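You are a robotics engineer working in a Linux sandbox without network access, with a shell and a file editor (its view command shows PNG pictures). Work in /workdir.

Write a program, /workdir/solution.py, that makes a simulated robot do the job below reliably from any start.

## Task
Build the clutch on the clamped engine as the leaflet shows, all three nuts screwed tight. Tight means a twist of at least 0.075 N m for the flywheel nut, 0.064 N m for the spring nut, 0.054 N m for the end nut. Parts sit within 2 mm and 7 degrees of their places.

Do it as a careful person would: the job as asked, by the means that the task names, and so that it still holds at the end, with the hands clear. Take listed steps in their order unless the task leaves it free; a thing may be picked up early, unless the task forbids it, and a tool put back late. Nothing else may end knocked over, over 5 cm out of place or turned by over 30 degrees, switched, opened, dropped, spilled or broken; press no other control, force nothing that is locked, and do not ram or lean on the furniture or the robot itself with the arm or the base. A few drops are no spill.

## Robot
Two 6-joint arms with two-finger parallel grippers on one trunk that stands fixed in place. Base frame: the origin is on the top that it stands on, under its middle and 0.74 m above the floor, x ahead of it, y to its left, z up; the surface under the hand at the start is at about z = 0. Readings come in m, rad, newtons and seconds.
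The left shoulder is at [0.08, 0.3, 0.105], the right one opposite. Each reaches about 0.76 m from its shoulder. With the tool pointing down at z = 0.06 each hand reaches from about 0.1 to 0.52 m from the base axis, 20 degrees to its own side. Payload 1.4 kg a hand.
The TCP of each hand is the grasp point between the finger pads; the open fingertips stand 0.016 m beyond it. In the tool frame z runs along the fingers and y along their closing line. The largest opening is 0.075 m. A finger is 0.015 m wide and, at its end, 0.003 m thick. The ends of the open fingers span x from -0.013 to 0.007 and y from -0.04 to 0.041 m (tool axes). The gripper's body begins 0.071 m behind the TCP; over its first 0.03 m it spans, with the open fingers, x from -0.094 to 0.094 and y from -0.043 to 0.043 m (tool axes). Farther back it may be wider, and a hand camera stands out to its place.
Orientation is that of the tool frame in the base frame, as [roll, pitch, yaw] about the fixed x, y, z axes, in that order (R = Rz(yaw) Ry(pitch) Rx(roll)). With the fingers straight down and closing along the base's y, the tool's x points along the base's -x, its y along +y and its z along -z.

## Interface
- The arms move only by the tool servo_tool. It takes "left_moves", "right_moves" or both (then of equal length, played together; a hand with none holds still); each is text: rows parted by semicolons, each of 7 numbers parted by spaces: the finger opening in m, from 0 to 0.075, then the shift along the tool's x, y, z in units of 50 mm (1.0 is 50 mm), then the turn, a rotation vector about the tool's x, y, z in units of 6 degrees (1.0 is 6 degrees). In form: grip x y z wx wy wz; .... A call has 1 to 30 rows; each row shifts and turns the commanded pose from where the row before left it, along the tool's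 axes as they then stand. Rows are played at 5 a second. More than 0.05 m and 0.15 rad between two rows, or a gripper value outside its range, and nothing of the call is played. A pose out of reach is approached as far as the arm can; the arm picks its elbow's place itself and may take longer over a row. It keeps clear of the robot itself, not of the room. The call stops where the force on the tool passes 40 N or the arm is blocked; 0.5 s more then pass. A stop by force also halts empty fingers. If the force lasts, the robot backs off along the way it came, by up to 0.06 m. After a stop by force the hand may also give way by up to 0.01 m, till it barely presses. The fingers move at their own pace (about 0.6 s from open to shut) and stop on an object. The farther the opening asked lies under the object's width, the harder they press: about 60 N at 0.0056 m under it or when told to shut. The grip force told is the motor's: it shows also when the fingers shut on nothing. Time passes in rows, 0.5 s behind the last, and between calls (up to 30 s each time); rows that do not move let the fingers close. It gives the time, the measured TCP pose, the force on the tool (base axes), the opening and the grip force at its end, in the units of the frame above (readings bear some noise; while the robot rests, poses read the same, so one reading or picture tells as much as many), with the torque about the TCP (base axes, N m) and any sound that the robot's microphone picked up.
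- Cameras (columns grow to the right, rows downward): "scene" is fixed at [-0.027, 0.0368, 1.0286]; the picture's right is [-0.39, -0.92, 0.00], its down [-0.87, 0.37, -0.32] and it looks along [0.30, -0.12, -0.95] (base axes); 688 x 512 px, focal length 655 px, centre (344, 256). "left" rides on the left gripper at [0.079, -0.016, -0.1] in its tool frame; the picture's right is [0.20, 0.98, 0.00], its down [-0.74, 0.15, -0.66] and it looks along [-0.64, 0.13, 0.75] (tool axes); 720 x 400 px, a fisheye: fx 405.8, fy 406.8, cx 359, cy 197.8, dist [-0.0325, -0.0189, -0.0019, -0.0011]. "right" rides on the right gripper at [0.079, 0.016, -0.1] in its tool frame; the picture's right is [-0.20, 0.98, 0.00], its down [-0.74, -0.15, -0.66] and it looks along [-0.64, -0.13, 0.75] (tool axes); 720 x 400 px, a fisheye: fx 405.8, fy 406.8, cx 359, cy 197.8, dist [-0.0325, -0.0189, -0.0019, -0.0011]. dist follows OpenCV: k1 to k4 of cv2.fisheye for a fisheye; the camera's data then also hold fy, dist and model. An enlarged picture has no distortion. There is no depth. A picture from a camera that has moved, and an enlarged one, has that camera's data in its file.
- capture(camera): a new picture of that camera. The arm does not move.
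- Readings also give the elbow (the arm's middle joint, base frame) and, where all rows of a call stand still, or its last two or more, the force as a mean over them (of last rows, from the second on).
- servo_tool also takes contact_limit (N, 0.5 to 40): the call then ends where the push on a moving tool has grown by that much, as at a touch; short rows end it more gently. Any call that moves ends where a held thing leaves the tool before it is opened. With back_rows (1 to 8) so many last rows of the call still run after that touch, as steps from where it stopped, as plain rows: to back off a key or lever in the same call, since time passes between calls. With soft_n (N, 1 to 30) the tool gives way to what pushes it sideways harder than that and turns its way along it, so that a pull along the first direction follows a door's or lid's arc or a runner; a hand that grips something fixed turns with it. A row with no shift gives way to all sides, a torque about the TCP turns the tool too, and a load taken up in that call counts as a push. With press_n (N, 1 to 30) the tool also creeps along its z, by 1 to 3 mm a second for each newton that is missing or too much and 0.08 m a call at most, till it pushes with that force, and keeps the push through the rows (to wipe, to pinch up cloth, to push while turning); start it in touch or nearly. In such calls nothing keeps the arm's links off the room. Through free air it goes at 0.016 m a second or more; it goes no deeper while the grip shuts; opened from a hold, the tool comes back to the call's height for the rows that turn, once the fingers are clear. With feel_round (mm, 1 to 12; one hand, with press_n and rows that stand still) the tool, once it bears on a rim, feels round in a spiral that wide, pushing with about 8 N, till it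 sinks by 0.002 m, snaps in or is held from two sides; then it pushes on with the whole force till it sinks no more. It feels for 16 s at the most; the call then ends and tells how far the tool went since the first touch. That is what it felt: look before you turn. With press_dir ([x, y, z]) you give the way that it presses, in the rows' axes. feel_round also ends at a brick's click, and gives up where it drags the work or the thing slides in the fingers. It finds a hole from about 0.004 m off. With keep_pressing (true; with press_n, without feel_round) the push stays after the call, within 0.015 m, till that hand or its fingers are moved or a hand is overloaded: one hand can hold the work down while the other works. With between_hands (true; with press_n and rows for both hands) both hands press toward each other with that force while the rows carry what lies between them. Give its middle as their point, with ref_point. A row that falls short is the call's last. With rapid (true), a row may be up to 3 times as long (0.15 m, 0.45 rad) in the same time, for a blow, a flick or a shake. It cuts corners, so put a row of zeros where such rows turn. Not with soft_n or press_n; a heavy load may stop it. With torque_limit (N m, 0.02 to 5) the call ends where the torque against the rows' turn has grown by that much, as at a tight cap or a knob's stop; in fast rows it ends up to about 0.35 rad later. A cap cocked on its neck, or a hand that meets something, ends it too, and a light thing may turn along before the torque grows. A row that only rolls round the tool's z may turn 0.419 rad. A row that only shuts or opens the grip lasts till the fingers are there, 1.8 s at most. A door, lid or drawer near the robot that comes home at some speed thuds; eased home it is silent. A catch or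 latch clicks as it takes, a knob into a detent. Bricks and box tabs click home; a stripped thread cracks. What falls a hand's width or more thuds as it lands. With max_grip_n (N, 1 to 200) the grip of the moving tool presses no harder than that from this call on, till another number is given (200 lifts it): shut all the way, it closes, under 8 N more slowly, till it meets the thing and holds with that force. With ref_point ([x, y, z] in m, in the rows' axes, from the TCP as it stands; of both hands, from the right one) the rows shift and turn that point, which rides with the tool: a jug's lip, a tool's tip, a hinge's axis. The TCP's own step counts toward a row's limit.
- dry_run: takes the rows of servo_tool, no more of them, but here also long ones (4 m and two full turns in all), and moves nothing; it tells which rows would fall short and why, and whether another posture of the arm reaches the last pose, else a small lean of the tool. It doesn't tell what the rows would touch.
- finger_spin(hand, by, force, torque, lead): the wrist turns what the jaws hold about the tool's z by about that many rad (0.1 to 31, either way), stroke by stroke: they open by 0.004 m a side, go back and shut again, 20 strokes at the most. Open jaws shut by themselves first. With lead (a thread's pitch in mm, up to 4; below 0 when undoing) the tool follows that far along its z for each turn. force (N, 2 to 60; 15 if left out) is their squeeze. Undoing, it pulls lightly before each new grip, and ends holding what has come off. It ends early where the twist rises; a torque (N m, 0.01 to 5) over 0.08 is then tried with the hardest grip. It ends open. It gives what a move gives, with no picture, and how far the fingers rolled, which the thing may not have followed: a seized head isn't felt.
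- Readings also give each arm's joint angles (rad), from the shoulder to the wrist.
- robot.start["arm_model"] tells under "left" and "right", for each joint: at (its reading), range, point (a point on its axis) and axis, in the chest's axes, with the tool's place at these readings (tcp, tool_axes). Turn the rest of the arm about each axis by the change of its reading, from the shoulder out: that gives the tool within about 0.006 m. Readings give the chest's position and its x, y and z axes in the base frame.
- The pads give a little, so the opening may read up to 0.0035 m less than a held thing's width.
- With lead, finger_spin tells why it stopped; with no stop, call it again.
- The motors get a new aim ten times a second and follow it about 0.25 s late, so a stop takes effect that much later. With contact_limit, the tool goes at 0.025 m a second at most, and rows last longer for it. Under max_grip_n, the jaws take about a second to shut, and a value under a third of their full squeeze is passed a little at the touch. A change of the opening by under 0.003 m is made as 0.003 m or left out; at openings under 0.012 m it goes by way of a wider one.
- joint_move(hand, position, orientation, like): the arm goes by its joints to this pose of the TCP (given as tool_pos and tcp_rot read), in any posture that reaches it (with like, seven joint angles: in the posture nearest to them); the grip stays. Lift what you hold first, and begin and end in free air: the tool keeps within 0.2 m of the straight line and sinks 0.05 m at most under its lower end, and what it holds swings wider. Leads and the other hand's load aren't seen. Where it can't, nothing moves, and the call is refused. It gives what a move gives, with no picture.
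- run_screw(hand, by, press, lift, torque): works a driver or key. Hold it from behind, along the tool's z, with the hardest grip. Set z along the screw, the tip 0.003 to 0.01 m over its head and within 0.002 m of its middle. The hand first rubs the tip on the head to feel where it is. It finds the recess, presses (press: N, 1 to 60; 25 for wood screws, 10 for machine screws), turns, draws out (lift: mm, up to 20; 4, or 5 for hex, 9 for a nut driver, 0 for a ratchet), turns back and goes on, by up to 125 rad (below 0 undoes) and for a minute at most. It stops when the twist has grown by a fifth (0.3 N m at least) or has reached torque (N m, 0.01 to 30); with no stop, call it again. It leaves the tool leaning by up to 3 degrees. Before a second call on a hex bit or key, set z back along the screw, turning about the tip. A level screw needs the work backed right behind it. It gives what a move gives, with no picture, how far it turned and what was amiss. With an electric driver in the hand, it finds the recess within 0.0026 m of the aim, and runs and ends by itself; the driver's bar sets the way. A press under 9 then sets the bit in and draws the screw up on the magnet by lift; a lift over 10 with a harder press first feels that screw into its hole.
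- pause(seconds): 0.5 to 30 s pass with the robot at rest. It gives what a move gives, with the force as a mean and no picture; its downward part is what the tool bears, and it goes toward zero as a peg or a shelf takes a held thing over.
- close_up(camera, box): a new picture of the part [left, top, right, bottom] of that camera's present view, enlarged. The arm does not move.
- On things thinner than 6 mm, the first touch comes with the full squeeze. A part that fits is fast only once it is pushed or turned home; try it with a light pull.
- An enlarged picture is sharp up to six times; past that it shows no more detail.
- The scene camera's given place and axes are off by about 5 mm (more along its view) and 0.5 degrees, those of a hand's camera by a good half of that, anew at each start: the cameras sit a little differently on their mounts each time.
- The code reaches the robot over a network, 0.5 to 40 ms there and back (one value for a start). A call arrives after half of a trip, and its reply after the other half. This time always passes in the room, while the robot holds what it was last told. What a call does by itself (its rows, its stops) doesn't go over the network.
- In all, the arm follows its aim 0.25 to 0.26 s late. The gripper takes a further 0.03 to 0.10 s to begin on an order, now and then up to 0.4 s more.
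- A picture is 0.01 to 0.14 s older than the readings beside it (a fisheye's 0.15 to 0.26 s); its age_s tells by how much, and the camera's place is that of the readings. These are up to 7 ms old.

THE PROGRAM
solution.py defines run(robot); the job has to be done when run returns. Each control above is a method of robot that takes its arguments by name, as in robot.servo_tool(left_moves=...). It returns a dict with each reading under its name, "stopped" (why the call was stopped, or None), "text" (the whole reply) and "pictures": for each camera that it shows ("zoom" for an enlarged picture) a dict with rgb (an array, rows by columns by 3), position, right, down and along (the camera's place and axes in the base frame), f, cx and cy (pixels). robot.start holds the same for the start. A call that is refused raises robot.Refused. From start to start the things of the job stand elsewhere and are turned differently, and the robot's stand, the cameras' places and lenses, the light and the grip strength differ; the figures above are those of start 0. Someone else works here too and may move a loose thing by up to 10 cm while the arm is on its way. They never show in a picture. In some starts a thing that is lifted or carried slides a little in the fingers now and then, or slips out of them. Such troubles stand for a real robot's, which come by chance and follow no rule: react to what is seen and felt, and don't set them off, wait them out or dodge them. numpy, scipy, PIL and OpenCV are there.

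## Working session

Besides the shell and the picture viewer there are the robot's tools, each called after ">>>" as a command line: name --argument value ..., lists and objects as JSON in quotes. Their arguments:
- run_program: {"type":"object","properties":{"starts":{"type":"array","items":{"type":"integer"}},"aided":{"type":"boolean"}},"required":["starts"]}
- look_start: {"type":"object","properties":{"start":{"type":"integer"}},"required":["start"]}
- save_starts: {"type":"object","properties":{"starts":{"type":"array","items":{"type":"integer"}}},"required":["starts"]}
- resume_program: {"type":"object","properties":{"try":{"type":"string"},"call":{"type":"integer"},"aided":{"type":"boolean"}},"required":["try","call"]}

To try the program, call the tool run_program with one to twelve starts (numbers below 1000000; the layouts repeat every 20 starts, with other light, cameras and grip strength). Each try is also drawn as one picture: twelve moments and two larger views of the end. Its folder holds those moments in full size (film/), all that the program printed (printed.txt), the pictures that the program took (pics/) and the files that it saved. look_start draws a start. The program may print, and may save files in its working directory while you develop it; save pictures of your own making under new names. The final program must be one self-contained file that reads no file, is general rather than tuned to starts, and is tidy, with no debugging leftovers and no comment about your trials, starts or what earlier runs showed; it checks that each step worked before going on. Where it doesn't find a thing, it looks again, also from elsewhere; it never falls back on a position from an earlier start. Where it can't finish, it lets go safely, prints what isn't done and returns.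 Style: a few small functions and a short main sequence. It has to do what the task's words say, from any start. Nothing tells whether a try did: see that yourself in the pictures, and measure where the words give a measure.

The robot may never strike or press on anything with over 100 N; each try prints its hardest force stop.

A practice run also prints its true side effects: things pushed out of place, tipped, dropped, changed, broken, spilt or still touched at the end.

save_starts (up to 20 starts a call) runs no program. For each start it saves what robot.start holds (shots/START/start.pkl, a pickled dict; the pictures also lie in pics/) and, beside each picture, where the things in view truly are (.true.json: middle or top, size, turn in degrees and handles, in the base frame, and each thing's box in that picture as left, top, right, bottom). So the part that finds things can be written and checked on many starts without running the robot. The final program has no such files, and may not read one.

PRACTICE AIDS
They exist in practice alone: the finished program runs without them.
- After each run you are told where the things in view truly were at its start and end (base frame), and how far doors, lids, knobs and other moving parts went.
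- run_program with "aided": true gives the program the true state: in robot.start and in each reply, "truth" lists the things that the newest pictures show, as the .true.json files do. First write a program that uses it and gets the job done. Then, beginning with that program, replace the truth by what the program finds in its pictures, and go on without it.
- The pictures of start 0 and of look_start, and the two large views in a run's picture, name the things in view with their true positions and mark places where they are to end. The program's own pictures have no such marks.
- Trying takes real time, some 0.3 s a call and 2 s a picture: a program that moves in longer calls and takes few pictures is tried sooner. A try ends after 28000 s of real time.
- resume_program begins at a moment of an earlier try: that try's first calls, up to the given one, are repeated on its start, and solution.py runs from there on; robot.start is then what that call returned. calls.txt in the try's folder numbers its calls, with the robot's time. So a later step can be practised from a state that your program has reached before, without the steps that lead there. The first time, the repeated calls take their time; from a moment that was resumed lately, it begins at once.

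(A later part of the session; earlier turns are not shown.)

>>> run_program --starts '[1041,1062,1084,1105,1128,1149,1171]'

```text
start 1041: the program ran to its end; ended at 1657 s after 876 calls; force stops 0; side effects: none; picture: runs/061_start1041/film.png
truly, at the start (base frame, m): brass collet middle [0.224, 0.1, 0.021], turned -72.0 degrees; blue flywheel middle [0.421, -0.187, 0.008], turned 177.0 degrees; pressure plate middle [0.217, 0.048, 0.019], turned 3.0 degrees; yellow clutch shoe middle [0.224, -0.244, 0.02], turned 4.0 degrees; clutch spring middle [0.245, -0.079, 0.005], turned -83.0 degrees; two-speed clutch bell middle [0.192, -0.09, 0.021], turned -62.0 degrees; large pinion middle [0.31, -0.295, 0.021], turned 104.0 degrees; small pinion middle [0.316, 0.036, 0.021], turned 153.0 degrees; flywheel nut middle [0.292, -0.389, 0.007], turned -163.0 degrees; spring nut middle [0.267, -0.269, 0.021], turned -121.0 degrees; end nut middle [0.273, 0.094, 0.022], turned -97.0 degrees; thin spring collar middle [0.379, 0.288, 0.013], turned -90.0 degrees; thick spring collar middle [0.427, 0.288, 0.016], turned -90.0 degrees; short coil spring middle [0.379, 0.238, 0.032], turned 120.0 degrees; long coil spring middle [0.427, 0.238, 0.034], turned -20.0 degrees; spring cup middle [0.379, 0.338, 0.015], turned -90.0 degrees
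truly, at the end (base frame, m): blue flywheel middle [0.335, -0.13, 0.094], turned -104.0 degrees; two-speed clutch bell middle [0.335, -0.13, 0.117], turned -87.0 degrees; large pinion middle [0.335, -0.13, 0.127], turned 153.0 degrees; small pinion middle [0.335, -0.13, 0.134], turned 153.0 degrees; end nut middle [0.335, -0.13, 0.144], turned -125.0 degrees; thin spring collar middle [0.379, 0.288, 0.013], turned -90.0 degrees; thick spring collar middle [0.427, 0.288, 0.016], turned -90.0 degrees; short coil spring middle [0.379, 0.238, 0.032], turned 120.0 degrees; long coil spring middle [0.427, 0.238, 0.034], turned -20.0 degrees; spring cup middle [0.379, 0.338, 0.015], turned -90.0 degrees; spring cup middle [0.427, 0.338, 0.015], turned -90.0 degrees; spring board middle [0.355, 0.288, 0.011], turned -90.0 degrees; thin spring collar middle [0.331, 0.288, 0.013], turned -90.0 degrees; short coil spring middle [0.331, 0.238, 0.032], turned 50.0 degrees; spring cup middle [0.331, 0.338, 0.015], turned -90.0 degrees; thick spring collar middle [0.283, 0.288, 0.016], turned -90.0 degrees
The clutch is built and its three nuts are tight.

start 1062: the program ran to its end; ended at 1549 s after 826 calls; force stops 0; side effects: none; picture: runs/061_start1062/film.png
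truly, at the start (base frame, m): brass collet middle [0.172, -0.039, 0.021], turned -38.0 degrees; blue flywheel middle [0.356, -0.201, 0.013], turned 156.0 degrees; pressure plate middle [0.196, -0.086, 0.019], turned 37.0 degrees; yellow clutch shoe middle [0.331, -0.347, 0.02], turned 60.0 degrees; clutch spring middle [0.286, -0.227, 0.005], turned 69.0 degrees; two-speed clutch bell middle [0.303, 0.13, 0.021], turned -145.0 degrees; large pinion middle [0.422, -0.305, 0.021], turned 160.0 degrees; small pinion middle [0.285, -0.041, 0.021], turned -173.0 degrees; flywheel nut middle [0.367, -0.086, 0.015], turned 80.0 degrees; spring nut middle [0.376, -0.326, 0.021], turned -65.0 degrees; end nut middle [0.217, -0.017, 0.022], turned -63.0 degrees; short coil spring middle [0.379, 0.238, 0.032], turned 120.0 degrees; long coil spring middle [0.427, 0.238, 0.034], turned -20.0 degrees; thin spring collar middle [0.379, 0.288, 0.013], turned -90.0 degrees; thick spring collar middle [0.427, 0.288, 0.016], turned -90.0 degrees; spring cup middle [0.379, 0.338, 0.015], turned -90.0 degrees
truly, at the end (base frame, m): blue flywheel middle [0.335, -0.13, 0.094], turned 166.0 degrees; two-speed clutch bell middle [0.335, -0.13, 0.117], turned -178.0 degrees; large pinion middle [0.335, -0.13, 0.127], turned -178.0 degrees; small pinion middle [0.335, -0.13, 0.134], turned -178.0 degrees; end nut middle [0.335, -0.13, 0.144], turned -91.0 degrees; short coil spring middle [0.379, 0.238, 0.032], turned 120.0 degrees; long coil spring middle [0.427, 0.238, 0.034], turned -20.0 degrees; thin spring collar middle [0.379, 0.288, 0.013], turned -90.0 degrees; thick spring collar middle [0.427, 0.288, 0.016], turned -90.0 degrees; spring cup middle [0.379, 0.338, 0.015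], turned -90.0 degrees; spring cup middle [0.427, 0.338, 0.015], turned -90.0 degrees; spring board middle [0.355, 0.288, 0.011], turned -90.0 degrees; short coil spring middle [0.331, 0.238, 0.032], turned 50.0 degrees; thin spring collar middle [0.331, 0.288, 0.013], turned -90.0 degrees; spring cup middle [0.331, 0.338, 0.015], turned -90.0 degrees; long coil spring middle [0.283, 0.238, 0.034], turned -90.0 degrees
The clutch is built and its three nuts are tight.

start 1084: the program ran to its end; ended at 1624 s after 878 calls; force stops 0; side effects: none; picture: runs/061_start1084/film.png
truly, at the start (base frame, m): brass collet middle [0.298, 0.079, 0.021], turned -49.0 degrees; blue flywheel middle [0.283, -0.412, 0.008], turned -111.0 degrees; pressure plate middle [0.312, 0.029, 0.019], turned 26.0 degrees; yellow clutch shoe middle [0.192, -0.249, 0.02], turned 17.0 degrees; clutch spring middle [0.431, -0.072, 0.005], turned -37.0 degrees; two-speed clutch bell middle [0.145, 0.039, 0.021], turned -153.0 degrees; large pinion middle [0.287, -0.279, 0.021], turned 117.0 degrees; small pinion middle [0.408, 0.056, 0.021], turned 176.0 degrees; flywheel nut middle [0.439, -0.35, 0.007], turned -109.0 degrees; spring nut middle [0.239, -0.264, 0.021], turned -108.0 degrees; end nut middle [0.346, 0.092, 0.022], turned -74.0 degrees; short coil spring middle [0.379, 0.238, 0.032], turned 120.0 degrees; thin spring collar middle [0.379, 0.288, 0.013], turned -90.0 degrees; long coil spring middle [0.427, 0.238, 0.034], turned -20.0 degrees; thick spring collar middle [0.427, 0.288, 0.016], turned -90.0 degrees; spring cup middle [0.379, 0.338, 0.015], turned -90.0 degrees
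truly, at the end (base frame, m): brass collet middle [0.335, -0.13, 0.088], turned -78.0 degrees; blue flywheel middle [0.336, -0.13, 0.094], turned -50.0 degrees; pressure plate middle [0.335, -0.13, 0.095], turned -52.0 degrees; clutch spring middle [0.335, -0.13, 0.107], turned -20.0 degrees; two-speed clutch bell middle [0.335, -0.13, 0.117], turned 166.0 degrees; large pinion middle [0.335, -0.13, 0.127], turned 166.0 degrees; small pinion middle [0.335, -0.13, 0.134], turned 166.0 degrees; end nut middle [0.335, -0.13, 0.144], turned -91.0 degrees; short coil spring middle [0.379, 0.238, 0.032], turned 120.0 degrees; thin spring collar middle [0.379, 0.288, 0.013], turned -90.0 degrees; long coil spring middle [0.427, 0.238, 0.034], turned -20.0 degrees; thick spring collar middle [0.427, 0.288, 0.016], turned -90.0 degrees; spring cup middle [0.379, 0.338, 0.015], turned -90.0 degrees; spring cup middle [0.427, 0.338, 0.015], turned -90.0 degrees; spring board middle [0.355, 0.288, 0.011], turned -90.0 degrees; short coil spring middle [0.331, 0.238, 0.032], turned 50.0 degrees
The clutch is built and its three nuts are tight.

start 1105: the program ran to its end; ended at 1666 s after 944 calls; force stops 0; side effects: none; picture: runs/061_start1105/film.png
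truly, at the start (base frame, m): brass collet middle [0.202, 0.141, 0.021], turned -67.0 degrees; blue flywheel middle [0.239, -0.338, 0.008], turned 26.0 degrees; pressure plate middle [0.2, 0.089, 0.019], turned 8.0 degrees; yellow clutch shoe middle [0.219, -0.224, 0.02], turned 43.0 degrees; clutch spring middle [0.289, 0.165, 0.014], turned 3.0 degrees; two-speed clutch bell middle [0.141, -0.055, 0.021], turned 146.0 degrees; large pinion middle [0.318, -0.211, 0.021], turned 143.0 degrees; small pinion middle [0.3, 0.085, 0.021], turned 158.0 degrees; flywheel nut middle [0.221, -0.039, 0.007], turned -4.0 degrees; spring nut middle [0.268, -0.217, 0.021], turned -82.0 degrees; end nut middle [0.252, 0.139, 0.022], turned -92.0 degrees; long coil spring middle [0.377, 0.288, 0.034], turned -20.0 degrees; short coil spring middle [0.329, 0.288, 0.032], turned 120.0 degrees; thick spring collar middle [0.377, 0.338, 0.016], turned -90.0 degrees; thin spring collar middle [0.329, 0.338, 0.013], turned -90.0 degrees; spring cup middle [0.377, 0.388, 0.015], turned -90.0 degrees
truly, at the end (base frame, m): blue flywheel middle [0.285, -0.08, 0.094], turned 54.0 degrees; clutch spring middle [0.285, -0.081, 0.107], turned -27.0 degrees; two-speed clutch bell middle [0.285, -0.08, 0.117], turned 119.0 degrees; large pinion middle [0.285, -0.08, 0.127], turned 179.0 degrees; small pinion middle [0.285, -0.08, 0.134], turned 120.0 degrees; end nut middle [0.285, -0.08, 0.144], turned -106.0 degrees; long coil spring middle [0.377, 0.288, 0.034], turned -20.0 degrees; short coil spring middle [0.329, 0.288, 0.032], turned 120.0 degrees; thick spring collar middle [0.377, 0.338, 0.016], turned -90.0 degrees; thin spring collar middle [0.329, 0.338, 0.013], turned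 -90.0 degrees; spring cup middle [0.377, 0.388, 0.015], turned -90.0 degrees; short coil spring middle [0.281, 0.288, 0.032], turned 50.0 degrees; spring board middle [0.305, 0.338, 0.011], turned -90.0 degrees; spring cup middle [0.329, 0.388, 0.015], turned -90.0 degrees; thin spring collar middle [0.281, 0.338, 0.013], turned -90.0 degrees; spring cup middle [0.281, 0.388, 0.015], turned -90.0 degrees
The clutch is built and its three nuts are tight.

start 1128: the program ran to its end; ended at 1571 s after 830 calls; force stops 0; side effects: none; picture: runs/061_start1128/film.png
truly, at the start (base frame, m): brass collet middle [0.322, 0.139, 0.021], turned -50.0 degrees; blue flywheel middle [0.413, -0.002, 0.008], turned 58.0 degrees; pressure plate middle [0.335, 0.089, 0.019], turned 25.0 degrees; yellow clutch shoe middle [0.207, -0.265, 0.02], turned 49.0 degrees; clutch spring middle [0.449, -0.064, 0.005], turned -55.0 degrees; two-speed clutch bell middle [0.335, -0.006, 0.025], turned 51.0 degrees; large pinion middle [0.304, -0.24, 0.021], turned 149.0 degrees; small pinion middle [0.432, 0.114, 0.021], turned 175.0 degrees; flywheel nut middle [0.291, -0.173, 0.007], turned -161.0 degrees; spring nut middle [0.255, -0.252, 0.021], turned -76.0 degrees; end nut middle [0.37, 0.152, 0.022], turned -75.0 degrees; short coil spring middle [0.379, 0.288, 0.032], turned 120.0 degrees; long coil spring middle [0.427, 0.288, 0.034], turned -20.0 degrees; short coil spring middle [0.331, 0.288, 0.032], turned 50.0 degrees; thin spring collar middle [0.379, 0.338, 0.013], turned -90.0 degrees; thick spring collar middle [0.427, 0.338, 0.016], turned -90.0 degrees
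truly, at the end (base frame, m): brass collet middle [0.335, -0.08, 0.088], turned -61.0 degrees; blue flywheel middle [0.335, -0.08, 0.094], turned 69.0 degrees; pressure plate middle [0.335, -0.08, 0.095], turned 68.0 degrees; clutch spring middle [0.334, -0.08, 0.107], turned -61.0 degrees; two-speed clutch bell middle [0.335, -0.08, 0.117], turned 37.0 degrees; large pinion middle [0.335, -0.08, 0.127], turned 157.0 degrees; small pinion middle [0.335, -0.08, 0.134], turned 157.0 degrees; end nut middle [0.335, -0.08, 0.144], turned -94.0 degrees; short coil spring middle [0.379, 0.288, 0.032], turned 120.0 degrees; long coil spring middle [0.427, 0.288, 0.034], turned -20.0 degrees; short coil spring middle [0.331, 0.288, 0.032], turned 50.0 degrees; thin spring collar middle [0.379, 0.338, 0.013], turned -90.0 degrees; thick spring collar middle [0.427, 0.338, 0.016], turned -90.0 degrees; spring board middle [0.355, 0.338, 0.011], turned -90.0 degrees; thin spring collar middle [0.331, 0.338, 0.013], turned -90.0 degrees; spring cup middle [0.379, 0.388, 0.015], turned -90.0 degrees
The clutch is built and its three nuts are tight.

start 1149: the program ran to its end; ended at 1715 s after 905 calls; force stops 0; side effects: none; picture: runs/061_start1149/film.png
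truly, at the start (base frame, m): brass collet middle [0.355, -0.058, 0.021], turned -80.0 degrees; blue flywheel middle [0.249, -0.248, 0.008], turned 54.0 degrees; pressure plate middle [0.341, -0.108, 0.019], turned -5.0 degrees; yellow clutch shoe middle [0.281, -0.384, 0.02], turned 33.0 degrees; clutch spring middle [0.438, -0.312, 0.005], turned -148.0 degrees; two-speed clutch bell middle [0.259, -0.135, 0.021], turned -118.0 degrees; large pinion middle [0.381, -0.388, 0.021], turned 133.0 degrees; small pinion middle [0.438, -0.134, 0.021], turned 145.0 degrees; flywheel nut middle [0.363, -0.204, 0.015], turned -152.0 degrees; spring nut middle [0.331, -0.386, 0.021], turned -92.0 degrees; end nut middle [0.403, -0.071, 0.022], turned -105.0 degrees; spring cup middle [0.379, 0.238, 0.015], turned -90.0 degrees; spring cup middle [0.427, 0.238, 0.015], turned -90.0 degrees; spring cup middle [0.331, 0.238, 0.015], turned -90.0 degrees; thick spring collar middle [0.427, 0.188, 0.016], turned -90.0 degrees; thin spring collar middle [0.379, 0.188, 0.013], turned -90.0 degrees
truly, at the end (base frame, m): blue flywheel middle [0.335, -0.23, 0.094], turned 0.0 degrees; two-speed clutch bell middle [0.335, -0.23, 0.117], turned -151.0 degrees; large pinion middle [0.335, -0.23, 0.127], turned 149.0 degrees; small pinion middle [0.335, -0.23, 0.134], turned 149.0 degrees; end nut middle [0.335, -0.23, 0.144], turned -121.0 degrees; spring cup middle [0.379, 0.238, 0.015], turned -90.0 degrees; spring cup middle [0.427, 0.238, 0.015], turned -90.0 degrees; spring cup middle [0.331, 0.238, 0.015], turned -90.0 degrees; thick spring collar middle [0.427, 0.188, 0.016], turned -90.0 degrees; thin spring collar middle [0.379, 0.188, 0.013], turned -90.0 degrees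; spring board middle [0.355, 0.188, 0.011], turned -90.0 degrees; spring cup middle [0.283, 0.238, 0.015], turned -90.0 degrees; thin spring collar middle [0.331, 0.188, 0.013], turned -90.0 degrees; long coil spring middle [0.427, 0.138, 0.034], turned -20.0 degrees; short coil spring middle [0.379, 0.138, 0.032], turned 120.0 degrees; thick spring collar middle [0.283, 0.188, 0.016], turned -90.0 degrees
Trying again: the blue flywheel is no longer in the fingers.
The clutch is built and its three nuts are tight.

start 1171: the program ran to its end; ended at 1650 s after 940 calls; force stops 0; side effects: none; picture: runs/061_start1171/film.png
truly, at the start (base frame, m): brass collet middle [0.275, 0.102, 0.021], turned -48.0 degrees; blue flywheel middle [0.232, -0.407, 0.008], turned 102.0 degrees; pressure plate middle [0.29, 0.052, 0.019], turned 27.0 degrees; yellow clutch shoe middle [0.206, -0.277, 0.02], turned 9.0 degrees; clutch spring middle [0.467, -0.042, 0.005], turned -141.0 degrees; two-speed clutch bell middle [0.411, -0.24, 0.021], turned 53.0 degrees; large pinion middle [0.296, -0.321, 0.021], turned 109.0 degrees; small pinion middle [0.386, 0.082, 0.021], turned 177.0 degrees; flywheel nut middle [0.487, -0.242, 0.007], turned -21.0 degrees; spring nut middle [0.251, -0.299, 0.021], turned -116.0 degrees; end nut middle [0.323, 0.117, 0.022], turned -73.0 degrees; short coil spring middle [0.379, 0.238, 0.032], turned 120.0 degrees; long coil spring middle [0.427, 0.238, 0.034], turned -20.0 degrees; thin spring collar middle [0.379, 0.288, 0.013], turned -90.0 degrees; thick spring collar middle [0.427, 0.288, 0.016], turned -90.0 degrees; spring cup middle [0.379, 0.338, 0.015], turned -90.0 degrees
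truly, at the end (base frame, m): brass collet middle [0.335, -0.13, 0.088], turned -73.0 degrees; blue flywheel middle [0.335, -0.13, 0.094], turned -132.0 degrees; pressure plate middle [0.335, -0.13, 0.095], turned 49.0 degrees; clutch spring middle [0.335, -0.13, 0.107], turned -139.0 degrees; two-speed clutch bell middle [0.335, -0.13, 0.117], turned 79.0 degrees; large pinion middle [0.335, -0.13, 0.127], turned 139.0 degrees; small pinion middle [0.335, -0.129, 0.134], turned 139.0 degrees; end nut middle [0.335, -0.13, 0.144], turned -94.0 degrees; short coil spring middle [0.379, 0.238, 0.032], turned 120.0 degrees; long coil spring middle [0.427, 0.238, 0.034], turned -20.0 degrees; thin spring collar middle [0.379, 0.288, 0.013], turned -90.0 degrees; thick spring collar middle [0.427, 0.288, 0.016], turned -90.0 degrees; spring cup middle [0.379, 0.338, 0.015], turned -90.0 degrees; spring cup middle [0.427, 0.338, 0.015], turned -90.0 degrees; spring board middle [0.355, 0.288, 0.011], turned -90.0 degrees; short coil spring middle [0.331, 0.238, 0.032], turned 50.0 degrees
The clutch is built and its three nuts are tight.
```

```bash
cd /workdir; grep -n "no longer in the fingers" -B14 -A6 solution.py | sed -n 1,120p; ls runs/061_start1149/pics | wc -l; sed -n 60,200p runs/061_start1149/calls.txt | cut -c1-200
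```

```text
823-
824-    def may_reach(self, above, T, opening):
825-        """Whether the robot would take the hand from `above` to T, and a little nearer to the shoulder too."""
826-        inward = 6 * MM * unit((apply(self.base, self.chain.points[0]) - T[:3, 3]) * [1, 1, 0])
827-        path = [self.posture(pose(inward) @ H) for H in (above, above, T)]
828-        return all(q is not None for q in path) and self.may_go(np.array(path), opening)
829-
830-    def play(self, commands, **options):
831-        """Send commanded poses as rows; returns why the arm stopped, or None."""
832-        for first in range(0, len(commands), 30):
833-            reply = self.take(self.robot.servo_tool(**self.rows(commands[first:first + 30], self.opening), **options))
834-            self.command = commands[:first + 30][-1]
835-            if self.part and self.width < 3 * MM:
836-                lost, self.part, self.command = self.part, None, self.reading
837:                raise Trouble(f'the {lost.name} is no longer in the fingers')
838-            if reply['stopped'] or 'out of reach' in reply['text']:
839-                self.command = self.reading
840-                return reply['stopped'] or 'out of reach'
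841-        return None
842-
843-    def nudge(self, T):
412
60 83.1 s close_up
61 89.8 s servo_tool
62 92.1 s servo_tool
63 92.1 s close_up
64 92.2 s close_up
65 92.2 s close_up
66 115.9 s servo_tool
67 122.7 s servo_tool
68 124.8 s servo_tool
69 124.9 s close_up
70 125.8 s servo_tool
71 127.5 s servo_tool
72 129.1 s servo_tool
73 129.1 s close_up
74 130.5 s servo_tool
75 132.0 s servo_tool
76 134.2 s servo_tool
77 135.3 s servo_tool
78 137.2 s servo_tool
79 137.3 s close_up
80 141.8 s servo_tool
81 142.5 s servo_tool
82 144.0 s servo_tool
83 144.1 s close_up
84 144.2 s close_up
85 145.9 s servo_tool
86 147.5 s servo_tool
87 147.5 s close_up
88 149.2 s servo_tool
89 150.8 s servo_tool
90 150.8 s close_up
91 152.3 s servo_tool
92 156.4 s servo_tool
93 157.7 s servo_tool
94 159.1 s servo_tool
95 159.1 s close_up
96 159.3 s close_up
97 161.0 s servo_tool
98 163.1 s servo_tool
99 163.3 s dry_run
100 163.3 s dry_run
101 163.7 s dry_run
102 165.0 s servo_tool
103 165.1 s dry_run
104 168.8 s servo_tool
105 168.8 s close_up
106 169.0 s close_up
107 170.3 s servo_tool
108 172.5 s servo_tool
109 174.0 s servo_tool
110 174.1 s close_up
111 176.0 s servo_tool
112 177.5 s servo_tool
113 179.5 s servo_tool
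114 180.6 s servo_tool
115 183.3 s servo_tool
116 183.4 s dry_run
117 188.5 s servo_tool
118 189.9 s servo_tool
119 189.9 s close_up
120 189.9 s close_up
121 190.0 s close_up
122 190.1 s dry_run
123 192.2 s servo_tool
124 192.2 s close_up
125 192.3 s close_up
126 192.3 s close_up
127 195.5 s servo_tool
128 195.5 s close_up
129 195.6 s close_up
130 195.6 s close_up
131 200.3 s servo_tool
132 200.3 s close_up
133 200.4 s close_up
134 200.4 s close_up
135 207.2 s servo_tool
136 212.0 s servo_tool
137 212.0 s close_up
138 212.1 s close_up
139 212.1 s close_up
140 217.9 s servo_tool
141 217.9 s close_up
142 218.0 s close_up
143 218.0 s close_up
144 218.1 s dry_run
145 223.1 s servo_tool
146 223.1 s close_up
147 223.2 s close_up
148 223.2 s close_up
149 223.3 s dry_run
150 229.0 s servo_tool
151 229.1 s close_up
152 229.1 s close_up
153 229.2 s close_up
154 229.3 s dry_run
155 235.8 s servo_tool
156 237.6 s servo_tool
157 237.6 s close_up
158 237.7 s close_up
159 237.7 s close_up
160 237.8 s dry_run
161 237.9 s dry_run
162 238.0 s dry_run
163 238.1 s dry_run
164 244.6 s servo_tool
165 246.9 s servo_tool
166 246.9 s close_up
167 247.0 s close_up
168 247.1 s close_up
169 266.5 s dry_run
170 266.5 s dry_run
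171 268.6 s servo_tool
172 268.6 s dry_run
173 268.8 s dry_run
174 268.9 s dry_run
175 269.0 s dry_run
176 275.6 s servo_tool
177 278.1 s servo_tool
178 278.1 s close_up
179 278.3 s close_up
180 279.6 s servo_tool
181 281.9 s servo_tool
182 283.5 s servo_tool
183 283.5 s close_up
184 285.5 s servo_tool
185 287.0 s servo_tool
186 288.6 s servo_tool
187 290.5 s servo_tool
188 291.6 s servo_tool
189 294.2 s servo_tool
190 294.2 s close_up
191 294.8 s dry_run
192 294.9 s dry_run
193 295.0 s dry_run
194 295.1 s dry_run
195 301.7 s servo_tool
196 302.4 s servo_tool
197 303.9 s servo_tool
198 304.0 s close_up
199 304.5 s close_up
200 306.3 s servo_tool
```

View /workdir/runs/061_start1149/film.png

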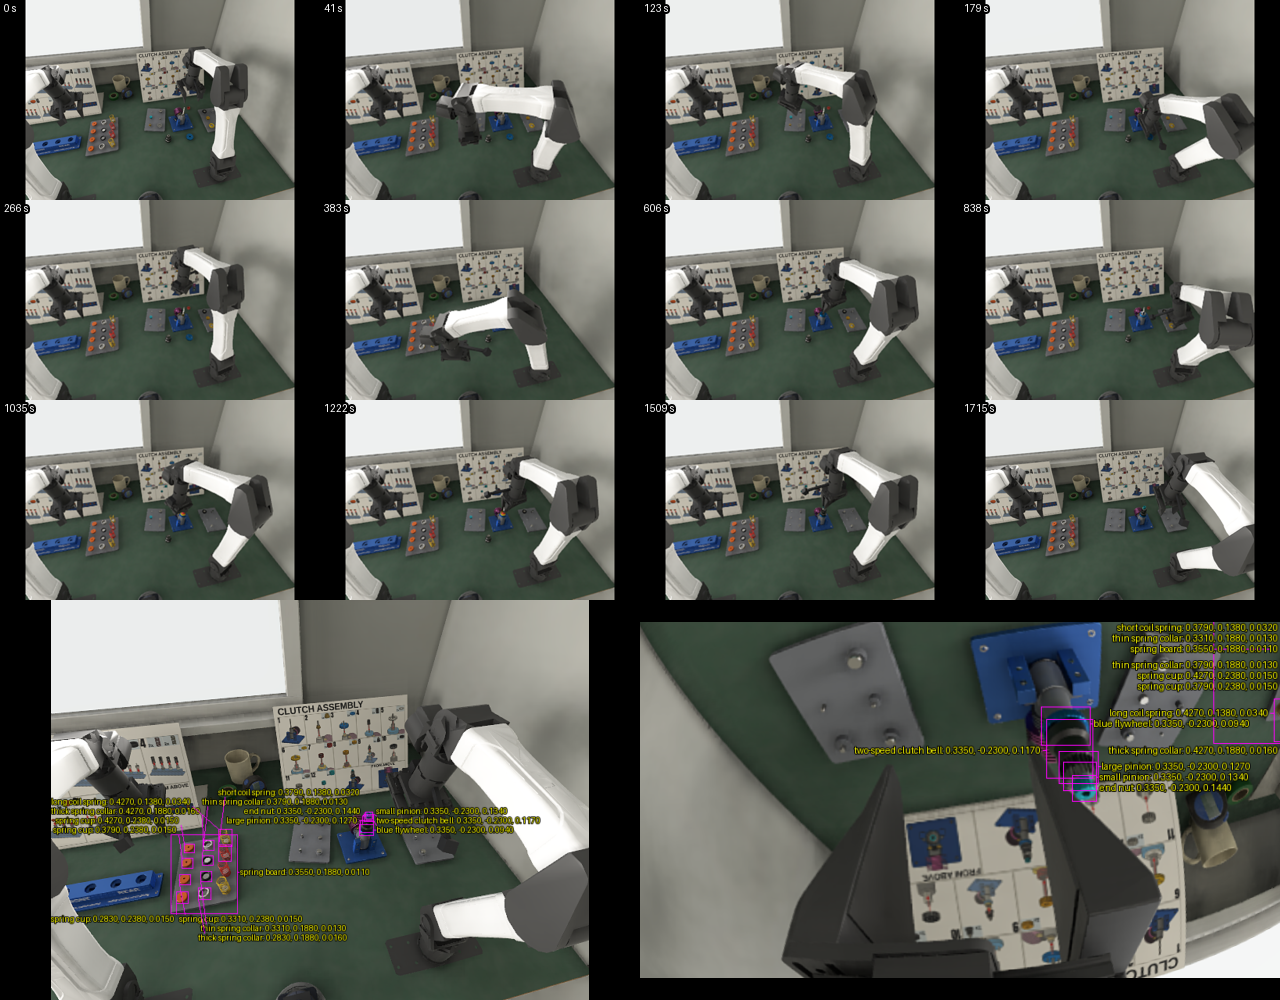

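```bash
cd /workdir; ls runs/061_start1149/pics | sed -n 70,130p | tr '\n' ' '; ls runs/061_start1149/film; grep -n "def grasp\|def pick\|def lift\|def fetch\|def take_up\|def shut" solution.py
```

```text
075_zoom.png 076_zoom.json 076_zoom.png 077_zoom.json 077_zoom.png 083_zoom.json 083_zoom.png 087_zoom.json 087_zoom.png 094_zoom.json 094_zoom.png 099_zoom.json 099_zoom.png 100_zoom.json 100_zoom.png 103_zoom.json 103_zoom.png 107_zoom.json 107_zoom.png 113_zoom.json 113_zoom.png 114_zoom.json 114_zoom.png 124_zoom.json 124_zoom.png 125_zoom.json 125_zoom.png 129_zoom.json 129_zoom.png 140_zoom.json 140_zoom.png 141_zoom.json 141_zoom.png 142_zoom.json 142_zoom.png 145_zoom.json 145_zoom.png 146_zoom.json 146_zoom.png 147_zoom.json 147_zoom.png 149_zoom.json 149_zoom.png 150_zoom.json 150_zoom.png 151_zoom.json 151_zoom.png 154_zoom.json 154_zoom.png 155_zoom.json 155_zoom.png 156_zoom.json 156_zoom.png 160_zoom.json 160_zoom.png 161_zoom.json 161_zoom.png 162_zoom.json 162_zoom.png 164_zoom.json 164_zoom.png 00_0s.png
01_41s.png
02_123s.png
03_179s.png
04_266s.png
05_383s.png
06_606s.png
07_838s.png
08_1035s.png
09_1222s.png
10_1509s.png
11_1715s.png
1679:def pick(bench, part):
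```

```bash
cd /workdir; sed -n 1600,1740p solution.py; cat > /tmp/m.py <<'E'
import glob,cv2,numpy as np,os
fs=sorted(glob.glob('runs/061_start1149/pics/*_zoom.png'),key=lambda f:int(os.path.basename(f).split('_')[0]))
fs=[f for f in fs if 124<=int(os.path.basename(f).split('_')[0])<=162]
ims=[]
for f in fs[:16]:
    im=cv2.imread(f); im=cv2.resize(im,(400,260)); cv2.putText(im,os.path.basename(f)[:3],(5,20),0,0.7,(0,255,255),2); ims.append(im)
while len(ims)%4: ims.append(np.zeros_like(ims[0]))
cv2.imwrite('/tmp/m1149.png',np.vstack([np.hstack(ims[i:i+4]) for i in range(0,len(ims),4)]))
E
./py /tmp/m.py
```

```text
def travel(bench, T):
    bench.arm.correction = np.eye(4)
    bench.arm.travel(T, bench.obstacles() + [slab(30)])


def plan_grip(bench, part):
    T = bench.loose[part]
    grip = direct_grip(bench, part, T) or standing_grip(bench, part, T)
    grip = grip or laying_grip(bench, part, T, 0) or laying_grip(bench, part, T, -2 * MM)
    if grip is None:
        bench.misses[part].append(part.middle(bench.loose.pop(part)))
        raise Trouble(f'there is no way to grip the {part.name}')
    bench.last_pose = T @ grip.hand
    return grip


def look_in_hand(bench, threaded=False):
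    """Measure how the part sits between the fingers; once it is threaded, things under it hide its turn."""
    arm, part = bench.arm, bench.arm.part
    guess, doubt = arm.pose @ arm.held, np.r_[[1.5 * MM] * 3, 0.04, 0.04, 0.015 if threaded else 0.1]
    view = arm.look(apply(guess, [[0, 0, 0], EZ * part.height]), part.radius + 7 * MM)

    def fit(guesses, reach, doubt):
        T, quality = match(view, part, guesses, reach, bench.covers(part), doubt)
        return T, quality - 0.15 * max(abs(part.middle(inverse(arm.pose) @ T)[1]) / MM - 1.3, 0)

    T, quality = fit([guess], 3 * MM, doubt)
    if quality < 0.72:
        tips = [pose(EZ * 0.012, turn(EY * tip * DEG)) @ pose(-EZ * 0.012) for tip in range(-40, 41, 10)]
        tipped = [arm.pose @ tip @ arm.held for tip in tips]
        T, quality = best_fit([(T, quality + 0.05), fit(tipped, 8 * MM, 3 * doubt)])
    if quality < 0.55:
        raise Trouble(f'the {part.name} is not seen in the fingers')
    if part is SPRING:  # the fingers hide its sides, so the picture does not tell its distance
        ray = unit(part.middle(T) - view.pose[:3, 3])
        T = pose(ray * (ray @ (part.middle(guess) - part.middle(T)))) @ T
    held, middle = inverse(arm.pose) @ T, part.middle(inverse(arm.pose) @ T)
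    square = turn_onto(held[:3, 2], held[:3, 2] * [1, 0, 1]) if abs(held[1, 2]) < 0.15 else np.eye(3)
    arm.held = pose(middle, square) @ pose(-middle) @ held


def close_on(arm, part, T):
    """Shut the fingers on a part at pose T."""
    arm.grip(0, max_grip_n=15 if part is SPRING else 50 if part in KEYS else 25)
    arm.grip(0)
    arm.part, arm.held = part, inverse(arm.pose) @ T


def come_over(bench, part):
    """Take the open hand over a loose part and look at it; returns the grip, fitted to what is seen."""
    for _ in range(4):
        planned, grip = bench.loose[part], plan_grip(bench, part)
        bench.arm.grip(grip.opening)
        travel(bench, pose(grip.way) @ planned @ grip.hand)
        if np.hypot(*planned[:2, 3]) < 0.09:
            bench.fix()
        T = inspect(bench, part, 9 * MM)
        change = untwist(inverse(planned) @ T)
        if np.linalg.norm(change[:3]) < 7 * MM and np.linalg.norm(change[3:5]) < 6 * DEG and abs(change[5]) < 8 * DEG:
            break
    shifted = pose(part.middle(T) - part.middle(planned)) @ planned
    return grip._replace(hand=inverse(T) @ shifted @ grip.hand) if T[2, 2] < 0.7 else grip


def reach_round(bench, part, grip):
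    """Lower the open fingers round a loose part, looking at it again on the way."""
    arm, T = bench.arm, bench.loose[part]
    near = pose(unit(grip.way) * np.clip(part.height - part.tips, 8 * MM, 12 * MM)) @ T @ grip.hand
    arm.glide(pose(grip.way) @ T @ grip.hand)
    if arm.glide(near, step=6 * MM, contact_limit=18):
        raise Trouble(f'something is in the way to the {part.name}')
    arm.nudge(near)
    H = pose(part.middle(inspect(bench, part, 3 * MM)) - part.middle(T)) @ T @ grip.hand
    arm.glide(H, step=4 * MM)
    arm.settle(H, 0.8 * MM)
    if np.linalg.norm((arm.pose - H)[:3, 3] * [1, 1, 0.7]) > 3.5 * MM:
        raise Trouble(f'the fingers do not get round the {part.name}')


def pick(bench, part):
    """Take a loose part, lift it and see how it is held."""
    arm, grip = bench.arm, come_over(bench, part)
    above = pose(grip.way) @ bench.loose[part] @ grip.hand
    try:
        reach_round(bench, part, grip)
    except Trouble:
        arm.glide(above, step=6 * MM)
        raise
    close_on(arm, part, bench.loose.pop(part))
    arm.glide(pose(grip.way) @ arm.pose, step=6 * MM)
    look_in_hand(bench)


def open_up(arm, opening):
    arm.part, arm.command = None, arm.reading
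    arm.grip(opening)


def set_down(bench):
    """Set the part in hand on a free spot of the mat."""
    arm, part = bench.arm, bench.arm.part
    T = best_lay(bench, part)
    H = bench.last_pose = T @ inverse(arm.held)
    travel(bench, pose(EZ * 0.03) @ H)
    arm.glide(pose(EZ * 4 * MM) @ H, step=6 * MM, contact_limit=10)
    arm.nudge(pose(EZ * 3 * MM) @ H)
    arm.glide(pose(-EZ * 4 * MM) @ H, step=2 * MM, rest=2)
    open_up(arm, arm.width + 16 * MM)
    arm.glide(pose(EZ * 0.03) @ arm.pose, step=6 * MM)
    bench.loose[part] = upright([*T[:2, 3], 0], heading(T)) if T[2, 2] > 0.7 else T
    inspect(bench, part, 12 * MM)


# ---------------------------------------------------------------- building on the shaft

def line_up(bench, S, tolerance):
    """Bring the part in hand to pose S on the shaft's axis, by pictures of it and of the engine."""
    arm = bench.arm
    arm.glide(S @ inverse(arm.held), step=4 * MM)
    arm.nudge(S @ inverse(arm.held))
    look_in_hand(bench, S[2, 3] < TIP * MM)
    for k in range(5):
        bench.fix(learn=k == 0)
        off = untwist(inverse(S) @ arm.pose @ arm.held)
        if np.hypot(*off[:2]) < tolerance and np.abs(off[3:]).max() < 1.5 * DEG:
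            return
        arm.settle(S @ inverse(arm.held), 0.5 * MM, 2)


def press_down(arm, S, z):
    """Lower the part in hand along S to the height z, tapping round if it catches; returns whether it got there."""
    def aim(height, side=(0, 0), yaw=0.0):
        return upright([*S[:2, 3] + side, height], heading(S) + yaw) @ inverse(arm.held)

    def height():
        return (arm.pose @ arm.held)[2, 3]

    def tap(k, size):
        side = size * np.sin(0.05 + k / 10) * np.array([np.cos(0.6 * k), np.sin(0.6 * k)])
        return aim(height() + (-4 if k % 2 else 2) * MM, side, 55 * size * np.sin(0.41 * k))
```

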